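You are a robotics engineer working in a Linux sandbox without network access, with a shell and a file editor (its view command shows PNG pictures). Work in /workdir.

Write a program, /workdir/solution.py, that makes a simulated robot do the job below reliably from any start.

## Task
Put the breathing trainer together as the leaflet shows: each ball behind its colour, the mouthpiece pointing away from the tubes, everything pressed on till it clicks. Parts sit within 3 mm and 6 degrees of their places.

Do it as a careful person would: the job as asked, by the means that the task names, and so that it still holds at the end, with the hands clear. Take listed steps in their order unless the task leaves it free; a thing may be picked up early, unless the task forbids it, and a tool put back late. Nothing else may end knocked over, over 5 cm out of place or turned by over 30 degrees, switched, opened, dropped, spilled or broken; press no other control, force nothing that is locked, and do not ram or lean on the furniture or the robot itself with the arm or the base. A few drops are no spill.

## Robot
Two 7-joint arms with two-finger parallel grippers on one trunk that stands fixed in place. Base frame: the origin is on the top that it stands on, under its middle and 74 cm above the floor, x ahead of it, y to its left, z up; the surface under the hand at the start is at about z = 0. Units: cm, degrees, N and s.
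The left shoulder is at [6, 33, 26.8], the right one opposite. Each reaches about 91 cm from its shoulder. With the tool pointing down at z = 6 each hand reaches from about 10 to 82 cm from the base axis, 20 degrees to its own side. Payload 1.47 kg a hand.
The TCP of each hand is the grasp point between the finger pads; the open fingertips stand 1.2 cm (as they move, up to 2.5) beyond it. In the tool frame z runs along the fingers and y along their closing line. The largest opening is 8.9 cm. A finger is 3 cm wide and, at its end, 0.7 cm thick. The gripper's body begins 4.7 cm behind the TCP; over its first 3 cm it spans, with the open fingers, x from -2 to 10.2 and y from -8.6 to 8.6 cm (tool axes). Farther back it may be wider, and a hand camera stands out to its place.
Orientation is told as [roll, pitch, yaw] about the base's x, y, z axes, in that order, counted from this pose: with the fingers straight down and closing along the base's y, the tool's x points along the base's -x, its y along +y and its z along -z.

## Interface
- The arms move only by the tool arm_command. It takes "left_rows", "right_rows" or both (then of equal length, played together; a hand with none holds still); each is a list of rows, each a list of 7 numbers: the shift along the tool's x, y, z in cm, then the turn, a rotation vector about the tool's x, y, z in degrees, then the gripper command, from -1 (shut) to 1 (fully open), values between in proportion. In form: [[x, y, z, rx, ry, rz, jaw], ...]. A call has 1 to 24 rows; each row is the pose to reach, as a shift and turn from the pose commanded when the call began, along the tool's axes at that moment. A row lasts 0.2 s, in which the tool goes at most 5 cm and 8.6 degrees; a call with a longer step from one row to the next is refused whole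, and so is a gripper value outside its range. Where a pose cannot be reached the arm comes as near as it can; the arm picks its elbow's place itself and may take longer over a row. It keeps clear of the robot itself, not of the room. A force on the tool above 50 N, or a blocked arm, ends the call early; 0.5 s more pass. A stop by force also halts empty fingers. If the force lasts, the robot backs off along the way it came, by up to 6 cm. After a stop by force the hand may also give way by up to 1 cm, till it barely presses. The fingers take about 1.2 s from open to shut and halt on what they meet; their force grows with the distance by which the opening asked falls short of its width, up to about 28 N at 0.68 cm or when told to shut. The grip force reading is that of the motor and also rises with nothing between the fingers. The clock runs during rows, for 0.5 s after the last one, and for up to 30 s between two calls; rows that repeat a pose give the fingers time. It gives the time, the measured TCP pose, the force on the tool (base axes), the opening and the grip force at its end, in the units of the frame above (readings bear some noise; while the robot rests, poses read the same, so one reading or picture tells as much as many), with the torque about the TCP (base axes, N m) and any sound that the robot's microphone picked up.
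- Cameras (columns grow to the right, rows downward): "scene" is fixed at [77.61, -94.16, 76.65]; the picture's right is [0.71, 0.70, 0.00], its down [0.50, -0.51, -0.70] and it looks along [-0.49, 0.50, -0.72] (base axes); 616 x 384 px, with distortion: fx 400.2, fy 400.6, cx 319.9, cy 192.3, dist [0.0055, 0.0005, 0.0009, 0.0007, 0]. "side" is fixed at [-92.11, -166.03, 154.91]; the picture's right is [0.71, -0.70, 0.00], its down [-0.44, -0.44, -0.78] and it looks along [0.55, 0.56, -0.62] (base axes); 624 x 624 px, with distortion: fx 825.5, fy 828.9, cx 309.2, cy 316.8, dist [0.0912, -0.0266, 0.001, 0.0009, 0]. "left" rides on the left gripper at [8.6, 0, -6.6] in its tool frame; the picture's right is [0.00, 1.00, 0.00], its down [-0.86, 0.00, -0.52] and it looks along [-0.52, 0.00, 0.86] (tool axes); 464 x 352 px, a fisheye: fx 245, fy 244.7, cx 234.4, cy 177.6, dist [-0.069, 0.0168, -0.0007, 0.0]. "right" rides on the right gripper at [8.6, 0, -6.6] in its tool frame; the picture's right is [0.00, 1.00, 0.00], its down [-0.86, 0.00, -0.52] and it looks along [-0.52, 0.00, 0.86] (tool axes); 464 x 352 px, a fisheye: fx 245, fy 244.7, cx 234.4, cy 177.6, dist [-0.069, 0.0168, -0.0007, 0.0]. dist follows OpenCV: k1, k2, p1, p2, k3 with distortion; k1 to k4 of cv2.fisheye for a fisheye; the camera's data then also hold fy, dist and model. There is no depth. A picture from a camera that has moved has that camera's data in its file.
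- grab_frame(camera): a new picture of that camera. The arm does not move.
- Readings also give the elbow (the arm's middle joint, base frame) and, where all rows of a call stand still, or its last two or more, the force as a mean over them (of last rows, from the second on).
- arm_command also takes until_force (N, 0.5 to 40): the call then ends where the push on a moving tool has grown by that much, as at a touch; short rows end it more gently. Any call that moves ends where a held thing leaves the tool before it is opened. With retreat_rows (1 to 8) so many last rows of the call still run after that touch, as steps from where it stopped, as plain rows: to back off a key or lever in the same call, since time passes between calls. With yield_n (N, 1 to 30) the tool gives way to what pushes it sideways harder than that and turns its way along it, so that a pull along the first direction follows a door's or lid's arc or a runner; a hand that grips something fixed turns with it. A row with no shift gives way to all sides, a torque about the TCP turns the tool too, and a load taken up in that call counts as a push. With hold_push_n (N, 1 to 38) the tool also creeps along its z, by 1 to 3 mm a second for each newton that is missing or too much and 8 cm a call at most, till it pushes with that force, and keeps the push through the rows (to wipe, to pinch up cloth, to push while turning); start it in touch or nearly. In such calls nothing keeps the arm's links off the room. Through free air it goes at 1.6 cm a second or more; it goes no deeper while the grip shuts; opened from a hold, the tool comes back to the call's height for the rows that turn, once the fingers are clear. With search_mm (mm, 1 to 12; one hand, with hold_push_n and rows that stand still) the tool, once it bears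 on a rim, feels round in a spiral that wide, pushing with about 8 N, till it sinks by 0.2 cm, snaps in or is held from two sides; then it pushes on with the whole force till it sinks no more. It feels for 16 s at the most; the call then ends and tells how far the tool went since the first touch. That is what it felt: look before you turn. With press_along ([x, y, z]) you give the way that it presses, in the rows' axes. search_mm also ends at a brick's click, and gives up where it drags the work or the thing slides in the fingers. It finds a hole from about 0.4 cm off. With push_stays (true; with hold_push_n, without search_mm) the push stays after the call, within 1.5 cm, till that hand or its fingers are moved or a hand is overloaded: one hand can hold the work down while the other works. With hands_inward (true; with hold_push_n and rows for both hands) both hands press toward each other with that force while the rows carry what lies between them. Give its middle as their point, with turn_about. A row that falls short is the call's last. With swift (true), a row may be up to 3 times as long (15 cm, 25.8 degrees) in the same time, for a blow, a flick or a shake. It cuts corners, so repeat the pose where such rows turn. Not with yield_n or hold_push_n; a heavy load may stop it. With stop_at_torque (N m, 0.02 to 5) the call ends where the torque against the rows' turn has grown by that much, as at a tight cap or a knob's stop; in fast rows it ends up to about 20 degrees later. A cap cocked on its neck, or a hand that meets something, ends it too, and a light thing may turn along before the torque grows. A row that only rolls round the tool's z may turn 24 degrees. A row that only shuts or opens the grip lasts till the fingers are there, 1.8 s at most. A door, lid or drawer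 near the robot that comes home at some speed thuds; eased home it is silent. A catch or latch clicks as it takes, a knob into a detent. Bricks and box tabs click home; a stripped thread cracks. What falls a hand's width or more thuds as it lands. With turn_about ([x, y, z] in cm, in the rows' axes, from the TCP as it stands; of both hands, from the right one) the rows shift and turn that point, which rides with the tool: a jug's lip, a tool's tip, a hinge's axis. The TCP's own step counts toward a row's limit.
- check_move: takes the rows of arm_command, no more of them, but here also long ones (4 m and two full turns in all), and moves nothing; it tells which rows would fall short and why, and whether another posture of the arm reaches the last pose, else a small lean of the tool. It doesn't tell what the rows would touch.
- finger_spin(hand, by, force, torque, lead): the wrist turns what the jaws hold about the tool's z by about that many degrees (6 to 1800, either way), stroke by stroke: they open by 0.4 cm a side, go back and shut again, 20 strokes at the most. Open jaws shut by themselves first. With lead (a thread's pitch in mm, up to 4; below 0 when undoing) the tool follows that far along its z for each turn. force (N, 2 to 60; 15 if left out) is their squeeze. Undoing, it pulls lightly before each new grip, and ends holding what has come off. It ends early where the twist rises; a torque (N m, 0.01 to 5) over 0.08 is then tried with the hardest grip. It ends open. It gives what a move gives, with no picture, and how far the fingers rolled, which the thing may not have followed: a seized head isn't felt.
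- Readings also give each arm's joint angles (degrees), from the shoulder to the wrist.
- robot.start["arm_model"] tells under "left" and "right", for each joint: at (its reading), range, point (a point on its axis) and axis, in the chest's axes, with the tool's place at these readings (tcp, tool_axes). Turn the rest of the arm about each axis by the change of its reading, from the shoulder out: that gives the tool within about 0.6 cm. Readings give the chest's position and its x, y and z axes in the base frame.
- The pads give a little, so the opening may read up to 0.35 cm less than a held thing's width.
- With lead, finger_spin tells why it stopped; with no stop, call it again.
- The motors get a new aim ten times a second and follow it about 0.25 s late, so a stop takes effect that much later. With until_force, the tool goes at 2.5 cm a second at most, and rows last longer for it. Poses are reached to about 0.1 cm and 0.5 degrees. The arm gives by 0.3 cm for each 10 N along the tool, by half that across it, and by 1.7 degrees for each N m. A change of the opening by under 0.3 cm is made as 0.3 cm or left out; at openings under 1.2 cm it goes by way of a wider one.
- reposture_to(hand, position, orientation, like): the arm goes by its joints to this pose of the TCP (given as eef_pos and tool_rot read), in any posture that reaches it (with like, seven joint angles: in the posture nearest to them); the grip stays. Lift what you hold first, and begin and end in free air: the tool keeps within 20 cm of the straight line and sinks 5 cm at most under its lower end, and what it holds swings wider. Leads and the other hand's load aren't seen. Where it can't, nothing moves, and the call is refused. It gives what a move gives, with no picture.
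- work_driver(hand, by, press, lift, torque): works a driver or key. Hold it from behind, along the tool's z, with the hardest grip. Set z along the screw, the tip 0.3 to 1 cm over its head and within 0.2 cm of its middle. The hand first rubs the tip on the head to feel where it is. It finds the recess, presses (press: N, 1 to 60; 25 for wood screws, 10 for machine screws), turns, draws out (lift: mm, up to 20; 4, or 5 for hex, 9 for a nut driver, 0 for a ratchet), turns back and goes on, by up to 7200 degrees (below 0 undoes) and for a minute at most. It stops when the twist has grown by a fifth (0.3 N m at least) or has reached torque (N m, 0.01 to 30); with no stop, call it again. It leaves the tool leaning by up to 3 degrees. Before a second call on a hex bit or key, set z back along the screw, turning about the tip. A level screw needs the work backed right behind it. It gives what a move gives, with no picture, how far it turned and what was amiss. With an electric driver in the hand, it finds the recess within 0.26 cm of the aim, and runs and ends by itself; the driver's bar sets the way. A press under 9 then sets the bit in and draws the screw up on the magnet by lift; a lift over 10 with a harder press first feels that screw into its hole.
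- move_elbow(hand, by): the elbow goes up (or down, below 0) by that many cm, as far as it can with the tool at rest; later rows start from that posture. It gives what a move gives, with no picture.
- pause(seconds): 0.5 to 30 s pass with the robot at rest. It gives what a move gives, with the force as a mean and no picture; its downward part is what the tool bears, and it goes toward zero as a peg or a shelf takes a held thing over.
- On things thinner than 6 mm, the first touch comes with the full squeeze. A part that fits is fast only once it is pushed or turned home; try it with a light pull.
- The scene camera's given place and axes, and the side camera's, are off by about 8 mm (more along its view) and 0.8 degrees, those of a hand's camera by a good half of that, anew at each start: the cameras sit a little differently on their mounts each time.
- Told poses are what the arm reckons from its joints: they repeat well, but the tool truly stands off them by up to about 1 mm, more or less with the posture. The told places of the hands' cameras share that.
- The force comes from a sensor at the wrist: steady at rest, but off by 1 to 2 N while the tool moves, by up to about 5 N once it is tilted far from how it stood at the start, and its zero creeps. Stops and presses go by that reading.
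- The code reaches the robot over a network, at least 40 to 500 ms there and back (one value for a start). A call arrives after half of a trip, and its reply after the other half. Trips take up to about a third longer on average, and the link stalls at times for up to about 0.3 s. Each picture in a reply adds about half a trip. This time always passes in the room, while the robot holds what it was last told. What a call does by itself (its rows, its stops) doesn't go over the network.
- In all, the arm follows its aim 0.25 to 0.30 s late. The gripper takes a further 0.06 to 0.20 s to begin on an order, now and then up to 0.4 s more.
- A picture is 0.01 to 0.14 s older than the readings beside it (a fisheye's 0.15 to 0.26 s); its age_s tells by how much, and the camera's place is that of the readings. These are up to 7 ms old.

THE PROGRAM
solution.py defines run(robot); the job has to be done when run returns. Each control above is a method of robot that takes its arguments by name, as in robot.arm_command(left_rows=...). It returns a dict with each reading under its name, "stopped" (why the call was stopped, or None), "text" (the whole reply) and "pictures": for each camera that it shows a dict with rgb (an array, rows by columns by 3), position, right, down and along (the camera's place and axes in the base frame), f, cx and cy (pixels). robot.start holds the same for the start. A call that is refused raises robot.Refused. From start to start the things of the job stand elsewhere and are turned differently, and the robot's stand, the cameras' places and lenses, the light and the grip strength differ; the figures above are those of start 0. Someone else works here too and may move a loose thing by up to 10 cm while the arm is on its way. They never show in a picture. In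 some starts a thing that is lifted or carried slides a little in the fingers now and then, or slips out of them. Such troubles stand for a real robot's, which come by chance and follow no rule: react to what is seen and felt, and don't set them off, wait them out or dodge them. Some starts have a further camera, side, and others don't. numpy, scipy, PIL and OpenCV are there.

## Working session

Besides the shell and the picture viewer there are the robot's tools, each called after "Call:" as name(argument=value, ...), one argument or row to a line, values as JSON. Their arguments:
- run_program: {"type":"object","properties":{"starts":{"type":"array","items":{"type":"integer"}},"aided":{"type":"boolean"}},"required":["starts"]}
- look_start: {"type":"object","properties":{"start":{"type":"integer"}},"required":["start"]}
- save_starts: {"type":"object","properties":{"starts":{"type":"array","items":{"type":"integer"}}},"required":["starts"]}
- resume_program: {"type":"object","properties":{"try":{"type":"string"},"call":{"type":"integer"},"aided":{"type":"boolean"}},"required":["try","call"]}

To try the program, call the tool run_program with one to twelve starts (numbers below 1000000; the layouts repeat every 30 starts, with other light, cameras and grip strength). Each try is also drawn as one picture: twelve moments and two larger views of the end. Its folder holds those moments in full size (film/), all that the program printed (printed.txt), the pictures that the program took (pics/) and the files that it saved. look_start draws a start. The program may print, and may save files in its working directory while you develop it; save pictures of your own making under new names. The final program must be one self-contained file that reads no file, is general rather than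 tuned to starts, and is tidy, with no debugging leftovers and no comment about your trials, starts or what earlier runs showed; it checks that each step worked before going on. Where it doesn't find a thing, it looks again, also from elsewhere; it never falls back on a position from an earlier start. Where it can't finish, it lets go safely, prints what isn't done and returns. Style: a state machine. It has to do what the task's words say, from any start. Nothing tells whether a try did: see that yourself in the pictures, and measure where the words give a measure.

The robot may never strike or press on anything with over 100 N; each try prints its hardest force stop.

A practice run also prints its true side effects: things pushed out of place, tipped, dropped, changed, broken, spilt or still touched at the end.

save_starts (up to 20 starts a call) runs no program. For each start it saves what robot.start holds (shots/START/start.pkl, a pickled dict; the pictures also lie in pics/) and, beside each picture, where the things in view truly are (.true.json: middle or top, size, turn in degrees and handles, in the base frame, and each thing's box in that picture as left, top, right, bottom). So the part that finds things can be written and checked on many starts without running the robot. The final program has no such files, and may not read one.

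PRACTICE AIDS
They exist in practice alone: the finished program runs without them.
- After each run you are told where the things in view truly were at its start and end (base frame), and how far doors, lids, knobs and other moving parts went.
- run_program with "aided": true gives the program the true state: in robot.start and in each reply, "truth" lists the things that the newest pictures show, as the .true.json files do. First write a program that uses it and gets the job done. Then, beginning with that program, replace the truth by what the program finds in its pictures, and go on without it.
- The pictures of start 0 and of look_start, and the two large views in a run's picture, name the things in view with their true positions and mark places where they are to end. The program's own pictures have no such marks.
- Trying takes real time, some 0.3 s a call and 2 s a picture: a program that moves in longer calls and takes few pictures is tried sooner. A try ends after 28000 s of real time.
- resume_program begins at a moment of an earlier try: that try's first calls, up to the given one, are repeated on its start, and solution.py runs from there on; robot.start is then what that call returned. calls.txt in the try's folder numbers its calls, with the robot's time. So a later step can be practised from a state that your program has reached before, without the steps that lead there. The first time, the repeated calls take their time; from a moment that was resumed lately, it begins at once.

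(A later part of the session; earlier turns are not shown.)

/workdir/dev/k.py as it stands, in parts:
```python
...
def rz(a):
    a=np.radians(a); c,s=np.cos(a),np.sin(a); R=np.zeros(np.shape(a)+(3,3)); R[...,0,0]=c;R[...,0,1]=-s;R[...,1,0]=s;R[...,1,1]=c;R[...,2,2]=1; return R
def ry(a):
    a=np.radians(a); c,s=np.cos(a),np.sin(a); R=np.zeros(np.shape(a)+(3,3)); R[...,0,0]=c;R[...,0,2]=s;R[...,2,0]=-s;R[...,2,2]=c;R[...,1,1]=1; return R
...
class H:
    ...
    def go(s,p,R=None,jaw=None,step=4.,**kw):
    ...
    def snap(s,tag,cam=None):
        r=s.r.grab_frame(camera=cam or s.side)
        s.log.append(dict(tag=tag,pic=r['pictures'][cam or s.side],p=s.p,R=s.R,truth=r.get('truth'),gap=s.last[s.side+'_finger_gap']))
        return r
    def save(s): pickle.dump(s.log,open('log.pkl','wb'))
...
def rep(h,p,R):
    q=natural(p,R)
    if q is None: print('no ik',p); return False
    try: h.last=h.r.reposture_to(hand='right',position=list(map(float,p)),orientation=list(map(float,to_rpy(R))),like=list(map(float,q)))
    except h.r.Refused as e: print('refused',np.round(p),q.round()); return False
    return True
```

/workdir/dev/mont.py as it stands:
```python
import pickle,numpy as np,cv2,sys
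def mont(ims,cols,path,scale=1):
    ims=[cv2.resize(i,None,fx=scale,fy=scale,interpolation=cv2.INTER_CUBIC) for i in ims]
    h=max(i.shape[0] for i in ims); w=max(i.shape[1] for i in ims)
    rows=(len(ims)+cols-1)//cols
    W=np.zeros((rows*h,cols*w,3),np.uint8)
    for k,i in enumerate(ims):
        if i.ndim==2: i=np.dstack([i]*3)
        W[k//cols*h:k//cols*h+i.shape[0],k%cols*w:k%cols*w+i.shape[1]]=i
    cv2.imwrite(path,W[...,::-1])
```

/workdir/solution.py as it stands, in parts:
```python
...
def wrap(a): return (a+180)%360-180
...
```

View /workdir/pics/m.png

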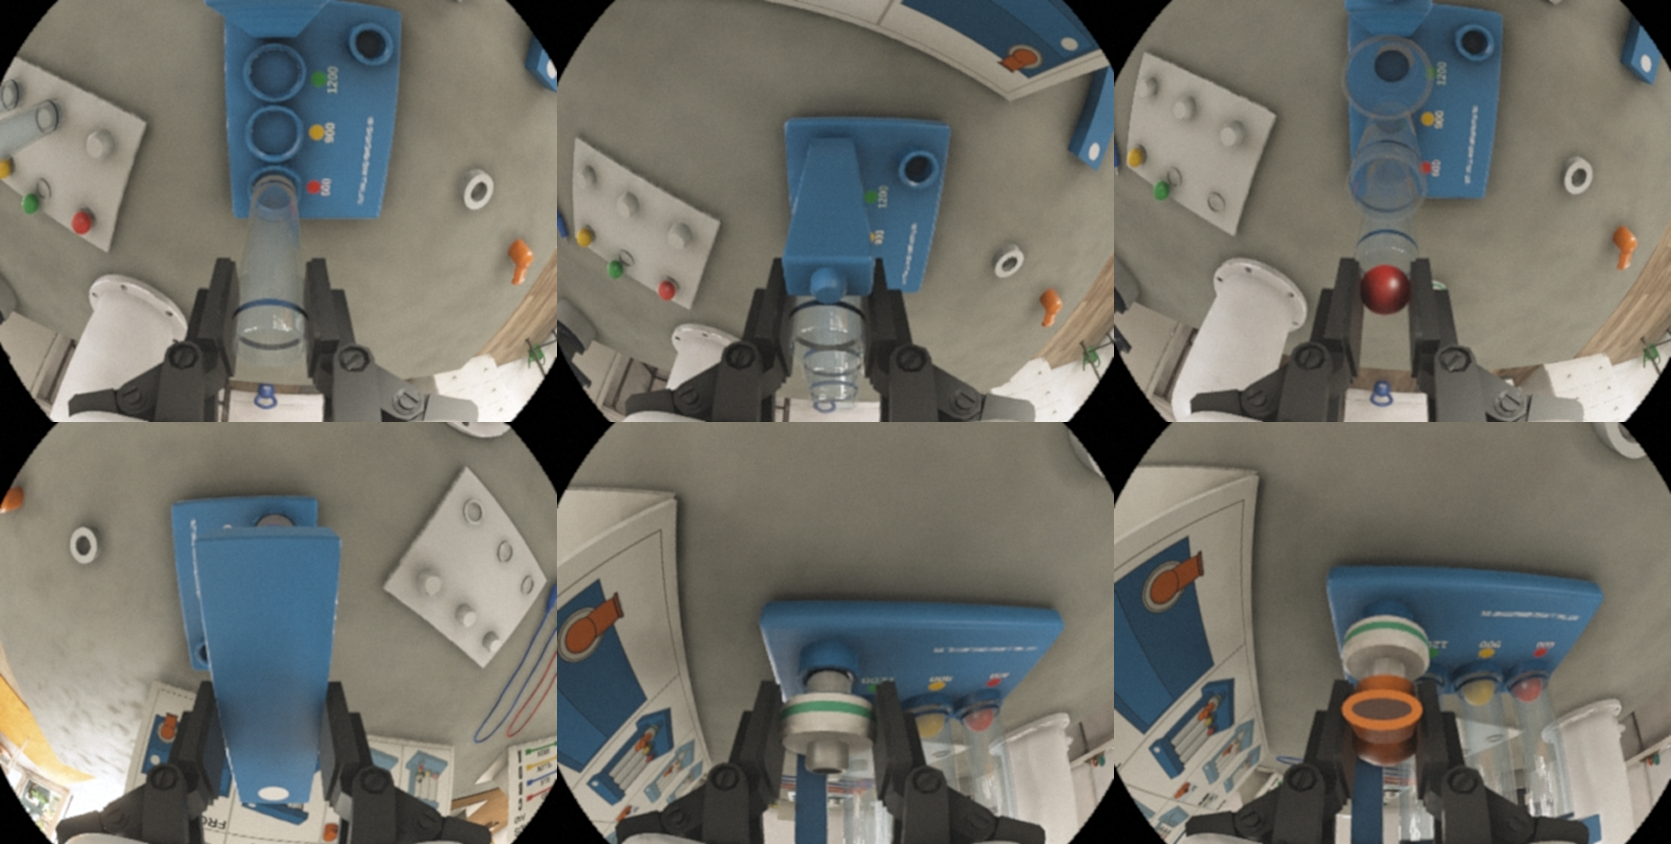

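View /workdir/pics/m2.png

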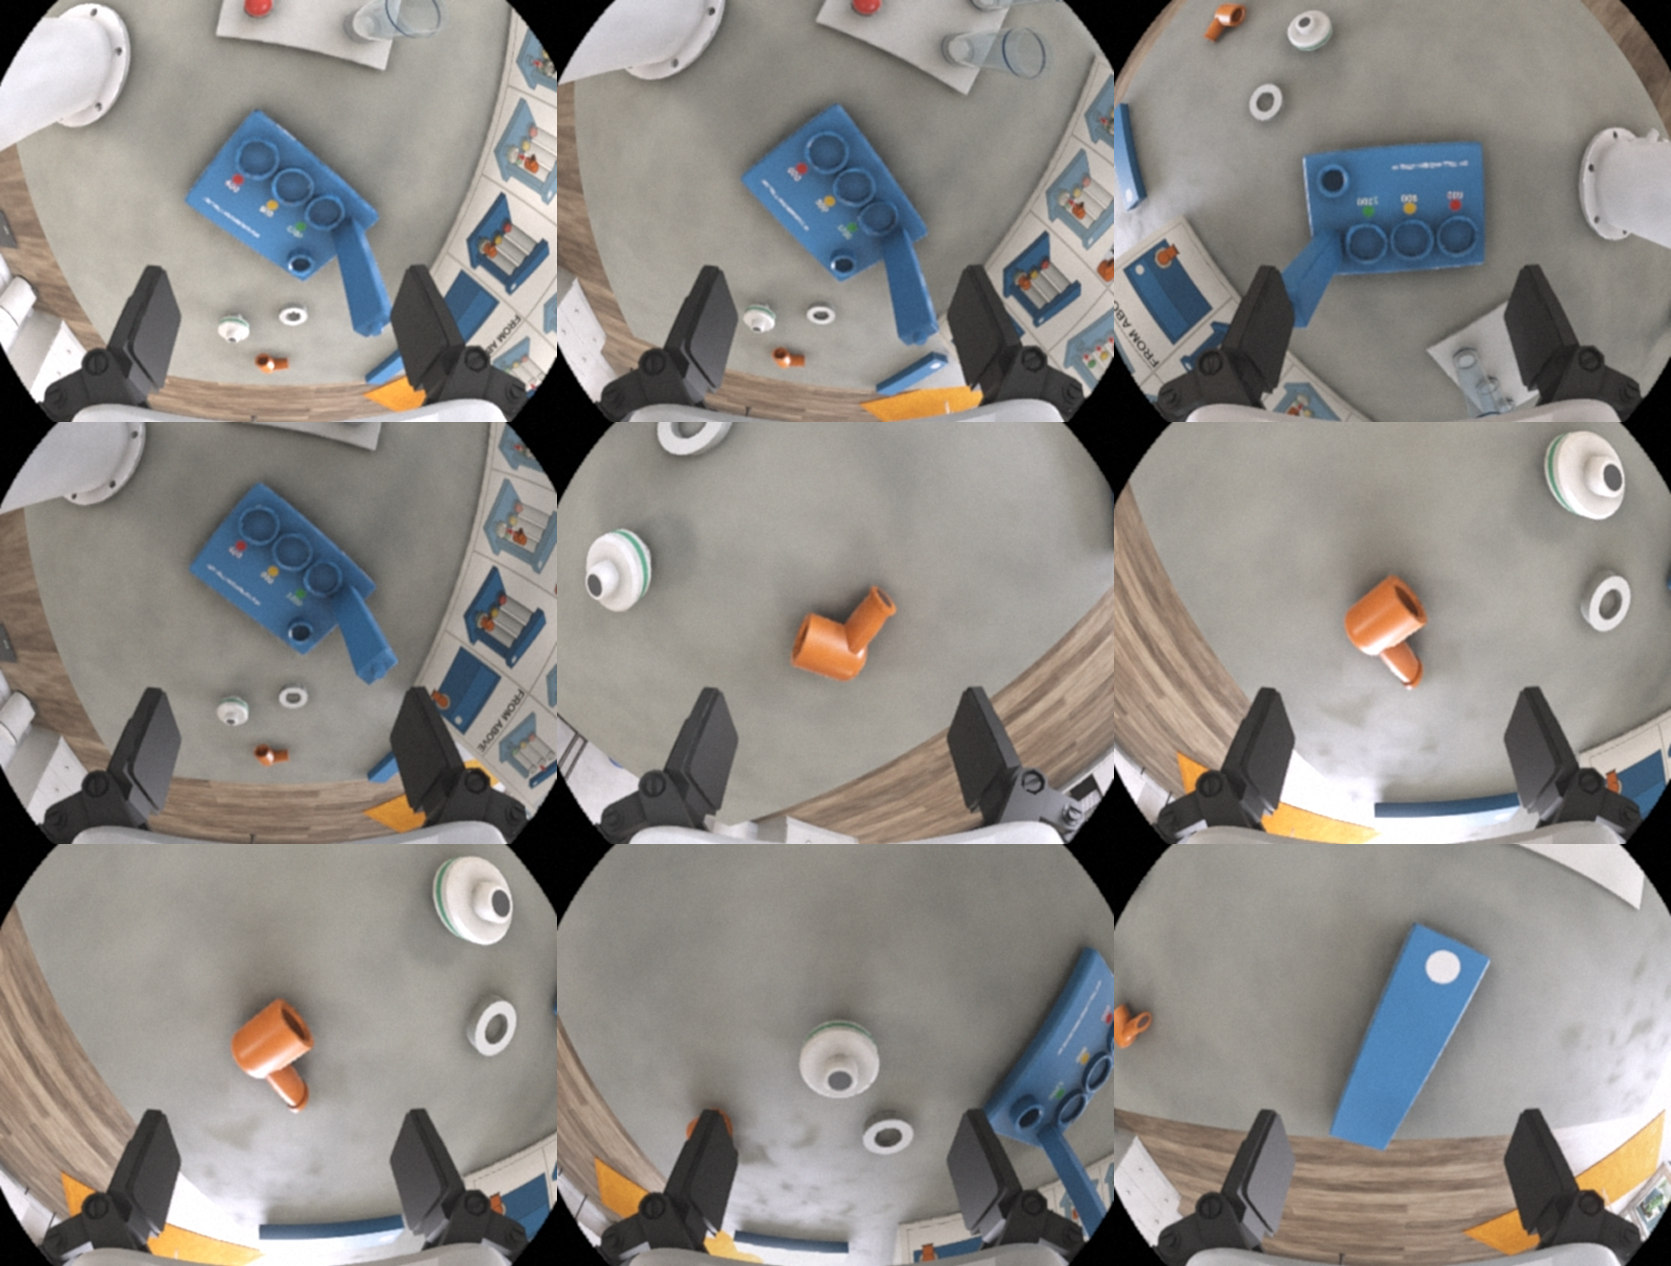

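```bash
cd /workdir; python3 -c "
import pickle,sys
sys.path.insert(0,'dev')
from mont import mont
ims=[pickle.load(open(f'shots/{s}/start.pkl','rb'))['pictures']['right']['rgb'] for s in range(30)]
mont(ims,6,'pics/m.png',0.66)
"
```

```text
(no output)
```

View /workdir/pics/m.png

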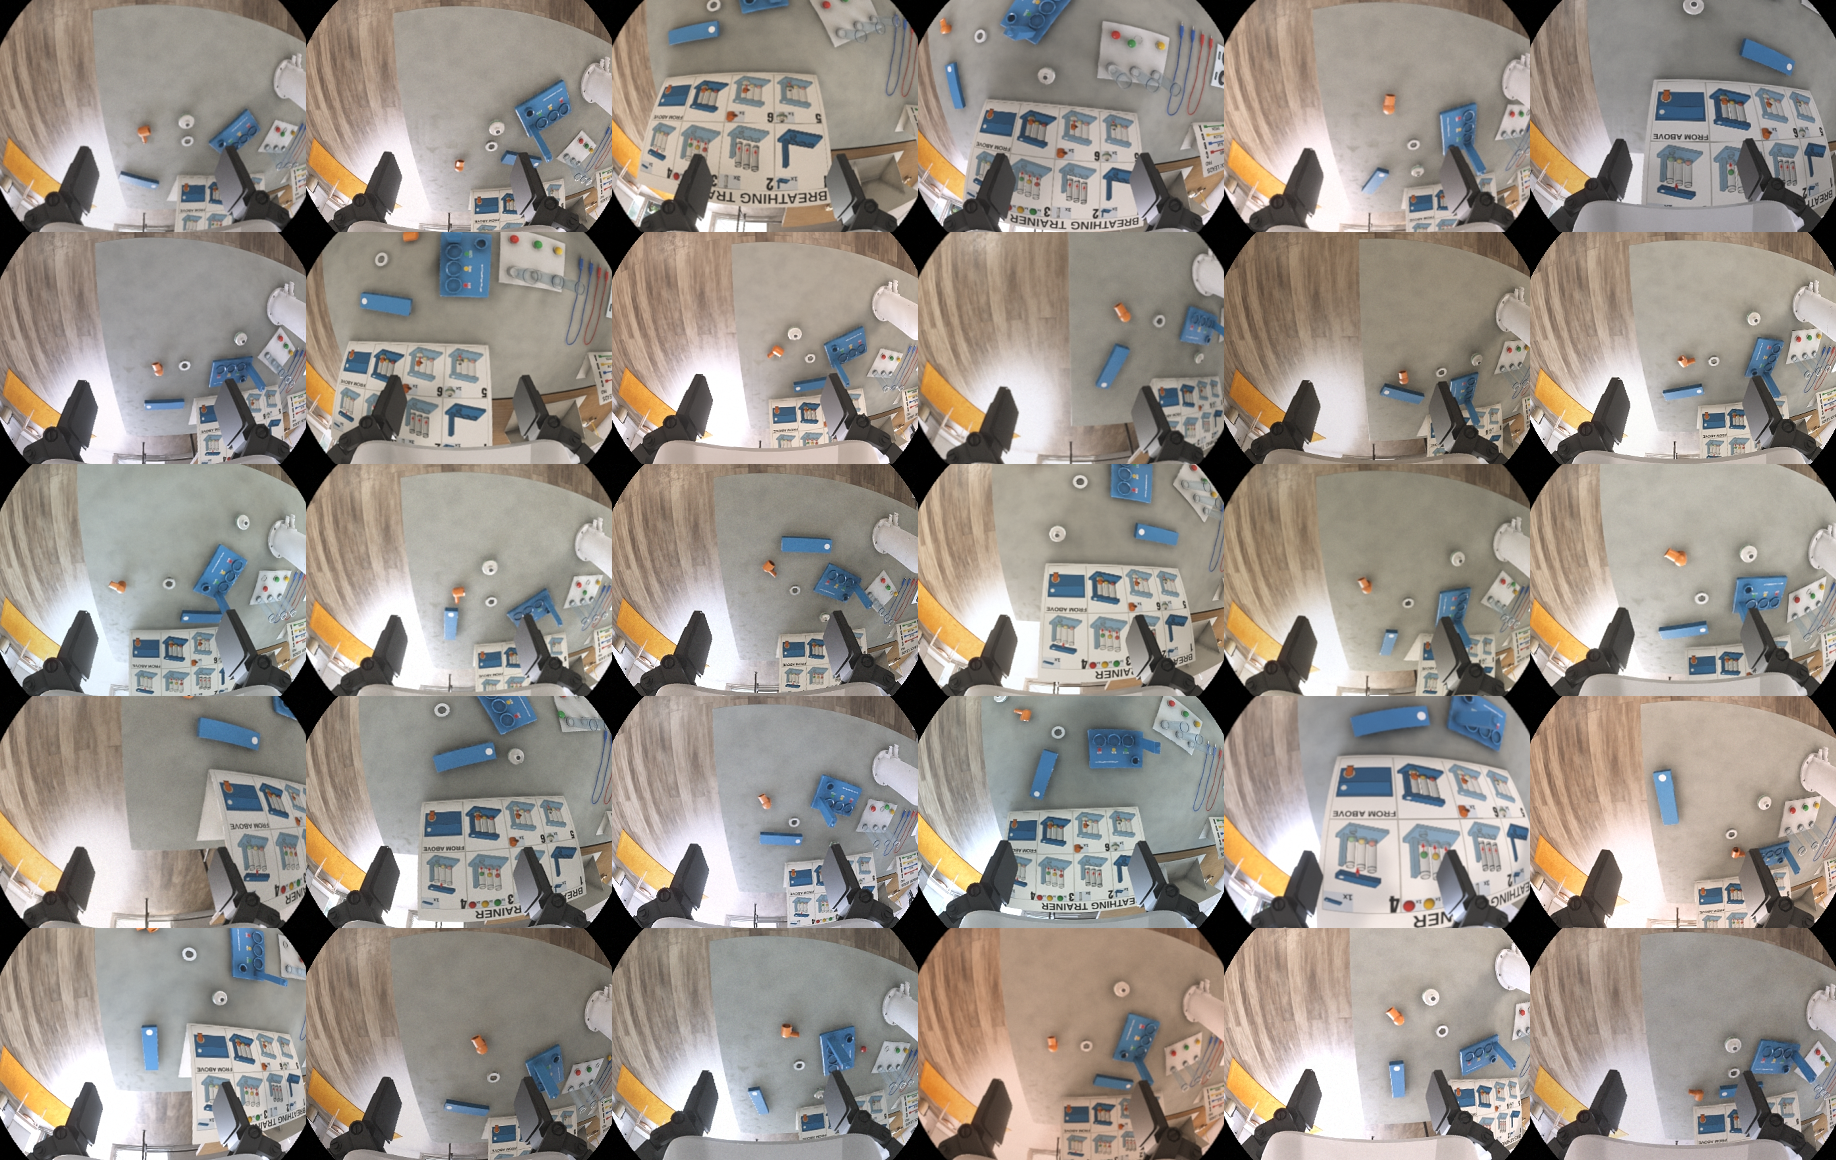

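```bash
cd /workdir; cp solution.py dev/trial_aided.py; cat dev/k.py > solution.py; cat >> solution.py <<'EOF'
def run(robot):
    h=H(robot); f=open('out.txt','w')
    def P(*a): print(*a,file=f); f.flush()
    L=H(robot,'left'); L.go(L.p+[0,0,8]); 
    try: robot.reposture_to(hand='left',position=[26,60,42],orientation=[0,0,-120])
    except robot.Refused as e: P(e)
    b=[t for t in robot.start['truth'] if t['name']=='trainer base'][0]; yb=b['yaw']
    B=lambda c,yb,x,y,z:np.array([*c[:2],0])+rz(yb)@[x,y,z]
    T=lambda hd,l=0: rz(hd)@ry(l)@np.diag([1.,-1,-1])
    def jaw(g):
        h.jaw=g/4.45-1; h.last=robot.arm_command(right_rows=[[0,0,0,0,0,0,h.jaw]]*2); P('jaw',g,h.last['right_finger_gap'],h.last['right_finger_force'],h.last['right_ft_force'])
    def truth(n):
        r=h.snap(n); P(n,h.p,h.last['right_ft_force'],h.last['right_torque'],[(t['centre'],t['yaw'],t['tilt']) for t in r['truth'] if t['name']=='trainer base'])
    c=b['centre']; R=T(yb+180)
    p=B(c,yb,5.75,2.42,10.5)
    rep(h,p+[0,0,12],R); jaw(6); truth('over'); h.go(p,R); jaw(0); truth('gripped')
    P(list(h.last.keys()))
    h.go(p+[0,0,1],R); truth('lifted')
    h.go(p+[0,0,2],R); truth('lifted2')
    for a in (-30,-60,-90):
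        c2=np.array(c)+[3*a/-90,-8*a/-90*0,0]
        h.go(B(c2,yb+a,5.75,2.42,12.5),T(yb+180+a)); truth('turn')
    h.go(h.p-[0,0,2.3],until_force=4); P(h.last['text']); jaw(6); truth('down'); h.go(h.p+[0,0,10]); truth('end')
    h.save()
EOF
```

```text
(no output)
```

Call:
run_program(
  starts=[26],
  aided=true,
)

```text
start 26: the program ran to its end; ended at 28 s after 23 calls; force stops 0; side effects: none; picture: runs/009_start26/film.png
truly, at the start (base frame, cm): trainer base middle [22.4, -52.2, 6.9], turned -163.0 degrees; red ball middle [21.3, -43.1, 1.1], turned 175.0 degrees; yellow ball middle [21.9, -19.3, 1.7], turned 178.0 degrees; green ball middle [21.7, -25.3, 1.7], turned 178.0 degrees; clear tube middle [29.9, -19.6, 6.4], turned 178.0 degrees; clear tube middle [29.7, -25.6, 6.4], turned 178.0 degrees; clear tube middle [29.5, -31.6, 6.4], turned 178.0 degrees; trainer cover middle [43.8, -76.2, 0.9], turned -167.0 degrees; air filter middle [38.7, -55.4, 1.9], turned 40.0 degrees; mouthpiece middle [15.7, -67.6, 1.2], turned 8.0 degrees; blue lead middle [38.4, -10.3, 0.2]; red lead middle [38.4, -1.3, 0.2]; blue plug middle [23.7, -8.0, 0.6], turned -90.0 degrees; blue plug middle [23.7, -12.6, 0.6], turned -90.0 degrees; red plug middle [23.7, -3.6, 0.6], turned -90.0 degrees; lead chart middle [59.1, 16.0, 8.9], turned -90.0 degrees
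truly, at the end (base frame, cm): trainer base middle [13.5, -52.8, 6.9], turned -165.0 degrees; red ball middle [21.3, -43.1, 1.1], turned 175.0 degrees; yellow ball middle [21.9, -19.3, 1.7], turned 178.0 degrees; green ball middle [21.7, -25.3, 1.7], turned 178.0 degrees; clear tube middle [29.9, -19.6, 6.4], turned 178.0 degrees; clear tube middle [29.7, -25.6, 6.4], turned 178.0 degrees; clear tube middle [29.5, -31.6, 6.4], turned 178.0 degrees; trainer cover middle [43.8, -76.2, 0.9], turned -167.0 degrees; air filter middle [38.7, -55.4, 1.9], turned 40.0 degrees; mouthpiece middle [15.7, -67.6, 1.2], turned 8.0 degrees; filter holder middle [27.0, -64.0, 0.5], turned -90.0 degrees; peg drainer middle [25.7, -25.5, 1.0], turned -92.0 degrees; leaflet middle [55.8, -40.0, 13.3], turned -83.0 degrees; blue plug middle [23.7, -12.6, 0.6], turned -90.0 degrees; blue plug middle [23.7, -8.0, 0.6], turned -90.0 degrees; muscle stimulator middle [36.0, 40.5, 3.7], turned -90.0 degrees
```

```bash
cd /workdir; cat runs/009_start26/out.txt | cut -c1-600; python3 -c "
import pickle,sys
sys.path.insert(0,'dev')
from mont import mont
L=pickle.load(open('runs/009_start26/log.pkl','rb'))
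mont([e['pic']['rgb'] for e in L][:9],3,'pics/m.png',1)
"
```

```text
jaw 6 6.0 0.0 [0.1, 0.1, 0.1]
over [ 17.59 -56.19  22.53] [0.1, 0.1, 0.1] [-0.01, 0.01, 0.0] [([22.4, -52.2, 6.9], -163.0, 0)]
jaw 0 0.0 22.8 [-0.2, 0.1, 0.2]
gripped [ 17.66 -56.17  10.47] [-0.2, 0.1, 0.2] [-0.02, -0.03, 0.01] [([13.5, -52.8, 6.9], -165.0, 0)]
['stopped', 'text', 't', 'left_eef_pos', 'left_tool_rot', 'left_ft_force', 'left_mean force', 'left_torque', 'left_finger_gap', 'left_finger_force', 'left_joint angles', 'left_elbow', 'right_eef_pos', 'right_tool_rot', 'right_ft_force', 'right_mean force', 'right_torque', 'right_finger_gap', 'right_finger_force', 'right_joint angles', 'right_elbow', "right joints allow a turn about the tool's z of", 'chest position', 'chest axes', 'truth', 'pictures']
lifted [ 17.63 -56.14  11.48] [-0.4, -0.1, -0.1] [0.01, -0.06, 0.0] [([13.5, -52.8, 6.9], -165.0, 0)]
lifted2 [ 17.56 -56.23  12.53] [0.0, -0.1, 0.0] [0.01, 0.0, 0.0] [([13.5, -52.8, 6.9], -165.0, 0)]
turn [ 17.24 -53.22  12.48] [-0.1, 0.3, 0.0] [-0.04, -0.02, 0.0] [([13.5, -52.8, 6.9], -165.0, 0)]
turn [ 18.6  -50.1   12.49] [-0.1, -0.2, -0.1] [0.03, -0.02, 0.01] [([13.5, -52.8, 6.9], -165.0, 0)]
turn [ 21.37 -47.45  12.57] [-0.1, 0.0, 0.2] [-0.02, -0.01, 0.01] [([13.5, -52.8, 6.9], -165.0, 0)]
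t: 23.9
left_eef_pos: [26.01, 60.0, 42.05]
left_tool_rot: [-0.1, 0.2, -120.2]
left_ft_force: [0.5, -0.5, -0.2]
left_torque: [0.08, 0.08, -0.01]
left_finger_gap: 8.87
left_finger_force: 0.1
left_joint angles: [-77.5, -26.0, 16.8, 108.8, 7.2, 96.1, -1.7]
left_elbow: [5.7, 24.49, 55.3]
right_eef_pos: [21.39, -47.47, 10.19]
right_tool_rot: [-0.3, -0.5, 107.0]
right_ft_force: [-0.1, 0.0, 0.1]
right_torque: [0.0, -0.01, 0.0]
right_finger_gap: 0.0
right_finger_force: 22.0
right_joint angles: [-64.7, -50.1, 27.3, 175.2, 26.1, 54.9, 10.7]
right_elbow: [-0.09, -14.42, 49.2]
right joints allow a turn about the tool's z of: [60.0, -250.0]
chest position: [0.01, -0.01, 26.81]
chest axes: [[1.0, 0.0, 0.0], [0.0, 1.0, 0.0], [0.0, 0.0, 1.0]]
jaw 6 6.0 0.1 [0.1, 0.1, -0.1]
down [ 21.38 -47.47  10.18] [0.1, 0.1, -0.1] [-0.03, 0.01, 0.0] [([13.5, -52.8, 6.9], -165.0, 0)]
end [ 21.33 -47.42  20.26] [0.1, -0.3, -0.2] [0.03, 0.01, 0.01] [([13.5, -52.8, 6.9], -165.0, 0)]
```

View /workdir/pics/m.png

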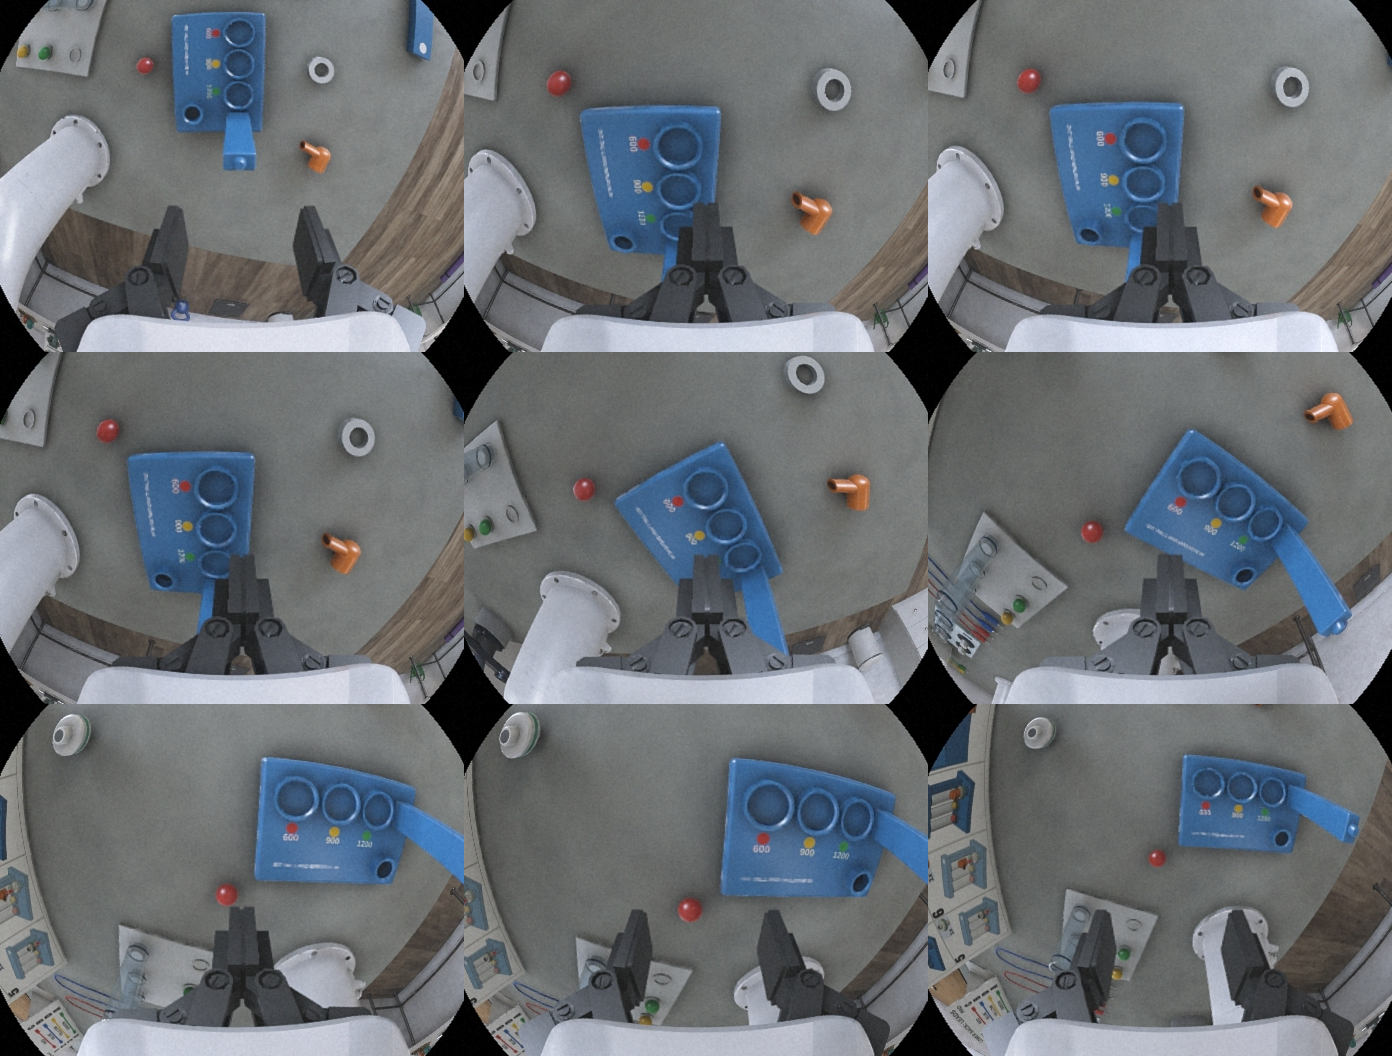

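```bash
cd /workdir; python3 - <<'EOF'
s=open('solution.py').read()
a=s.index("    c=b['centre']; R=T(yb+180)"); e=s.index("    P(list(h.last.keys()))")
s=s[:a]+'''    for it in range(3):
        c=b['centre']; yb=b['yaw']; hd=min((yb,yb+180),key=lambda a:abs(wrap(a-np.degrees(np.arctan2(c[1]+33,c[0]-6))-60))); R=T(hd)
        p=B(c,yb,5.75,2.42,10.5)
        rep(h,p+[0,0,12],R); jaw(6); truth('over')
        for z in (8,6,4,2,0): h.go(p+[0,0,z],R); truth('z%d'%z)
        jaw(0); truth('gripped')
        if h.last['right_finger_gap']>2: break
        jaw(6); h.go(p+[0,0,12],R); b=[t for t in h.snap('x')['truth'] if t['name']=='trainer base'][0]
'''+s[e:]
s=s.replace("c2=np.array(c)+[3*a/-90,-8*a/-90*0,0]","c2=np.array(c)+[-9*a/-90,-8*a/-90,0]").replace("T(yb+180+a)","T(hd+a)").replace("P(h.last['text']); ","")
open('solution.py','w').write(s)
EOF
```

```text
(no output)
```

Call:
run_program(
  starts=[26],
  aided=true,
)

```text
start 26: the program ran to its end; ended at 32 s after 32 calls; force stops 0; side effects: none; picture: runs/010_start26/film.png
truly, at the start (base frame, cm): trainer base middle [22.4, -52.2, 6.9], turned -163.0 degrees; red ball middle [21.3, -43.1, 1.1], turned 175.0 degrees; yellow ball middle [21.9, -19.3, 1.7], turned 178.0 degrees; green ball middle [21.7, -25.3, 1.7], turned 178.0 degrees; clear tube middle [29.9, -19.6, 6.4], turned 178.0 degrees; clear tube middle [29.7, -25.6, 6.4], turned 178.0 degrees; clear tube middle [29.5, -31.6, 6.4], turned 178.0 degrees; trainer cover middle [43.8, -76.2, 0.9], turned -167.0 degrees; air filter middle [38.7, -55.4, 1.9], turned 40.0 degrees; mouthpiece middle [15.7, -67.6, 1.2], turned 8.0 degrees; blue lead middle [38.4, -10.3, 0.2]; red lead middle [38.4, -1.3, 0.2]; blue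 plug middle [23.7, -8.0, 0.6], turned -90.0 degrees; blue plug middle [23.7, -12.6, 0.6], turned -90.0 degrees; red plug middle [23.7, -3.6, 0.6], turned -90.0 degrees; lead chart middle [59.1, 16.0, 8.9], turned -90.0 degrees
truly, at the end (base frame, cm): trainer base middle [12.6, -59.6, 7.8], turned 110.0 degrees; red ball middle [21.3, -43.1, 1.1], turned 175.0 degrees; yellow ball middle [21.9, -19.3, 1.7], turned 178.0 degrees; green ball middle [21.7, -25.3, 1.7], turned 178.0 degrees; clear tube middle [29.9, -19.6, 6.4], turned 178.0 degrees; clear tube middle [29.7, -25.6, 6.4], turned 178.0 degrees; clear tube middle [29.5, -31.6, 6.4], turned 178.0 degrees; trainer cover middle [43.8, -76.2, 0.9], turned -167.0 degrees; air filter middle [38.7, -55.4, 1.9], turned 40.0 degrees; mouthpiece middle [13.7, -69.8, 1.2], turned 93.0 degrees; filter holder middle [27.0, -64.0, 0.5], turned -90.0 degrees; peg drainer middle [25.7, -25.5, 1.0], turned -92.0 degrees; muscle stimulator middle [36.0, 40.5, 3.7], turned -90.0 degrees
```

```bash
cd /workdir; cat runs/010_start26/out.txt | cut -c1-200
```

```text
jaw 6 6.0 0.0 [0.1, 0.1, 0.1]
over [ 17.59 -56.19  22.53] [0.1, 0.1, 0.1] [-0.01, 0.01, 0.0] [([22.4, -52.2, 6.9], -163.0, 0)]
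z8 [ 17.68 -56.17  18.44] [-0.2, 0.1, -0.1] [-0.02, -0.02, 0.0] [([22.4, -52.2, 6.9], -163.0, 0)]
z6 [ 17.51 -56.13  16.51] [0.2, 0.1, 0.1] [-0.03, 0.03, 0.0] [([22.4, -52.2, 6.9], -163.0, 0)]
z4 [ 17.68 -56.3   14.57] [-0.1, -0.1, -0.2] [0.01, -0.01, 0.0] [([22.4, -52.2, 6.9], -163.0, 0)]
z2 [ 17.53 -56.13  12.42] [-0.2, 0.3, 0.4] [-0.05, -0.03, 0.01] [([22.4, -52.2, 6.9], -163.0, 0)]
z0 [ 17.65 -56.28  10.54] [-0.1, 0.1, -0.2] [-0.03, -0.01, 0.01] [([22.4, -52.2, 6.9], -163.0, 0)]
jaw 0 2.61 27.4 [-0.3, 0.7, 0.1]
gripped [ 17.67 -56.24  10.51] [-0.3, 0.7, 0.1] [-0.01, 0.02, 0.02] [([22.4, -52.3, 6.9], -163.0, 0)]
['stopped', 'text', 't', 'left_eef_pos', 'left_tool_rot', 'left_ft_force', 'left_mean force', 'left_torque', 'left_finger_gap', 'left_finger_force', 'left_joint angles', 'left_elbow', 'right_eef_pos',
lifted [ 17.61 -56.14  11.48] [0.0, -0.1, -2.1] [-0.05, 0.08, 0.0] [([22.4, -52.2, 7.9], -163.0, 0)]
lifted2 [ 17.62 -56.24  12.53] [-0.1, -0.1, -1.6] [-0.05, 0.05, -0.01] [([22.4, -52.3, 9.0], -163.0, 0)]
turn [ 13.23 -55.96  12.48] [0.1, 0.1, -1.9] [-0.04, 0.11, 0.0] [([19.3, -54.8, 8.8], 167.0, 1)]
turn [ 10.58 -55.4   12.56] [-0.2, 0.1, -2.0] [0.01, 0.06, 0.0] [([16.4, -57.6, 8.9], 136.0, 0)]
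turn [  9.34 -55.36  12.48] [0.0, 0.1, -2.0] [0.07, 0.06, 0.01] [([13.4, -60.1, 8.9], 107.0, 1)]
jaw 6 6.03 0.1 [0.2, -0.1, 0.0]
down [  9.37 -55.39  12.37] [0.2, -0.1, 0.0] [0.01, 0.01, 0.0] [([12.6, -59.6, 7.8], 110.0, 9)]
end [  9.37 -55.27  22.37] [-0.1, -0.1, -0.2] [0.0, -0.01, -0.01] [([12.6, -59.6, 7.8], 110.0, 9)]
```

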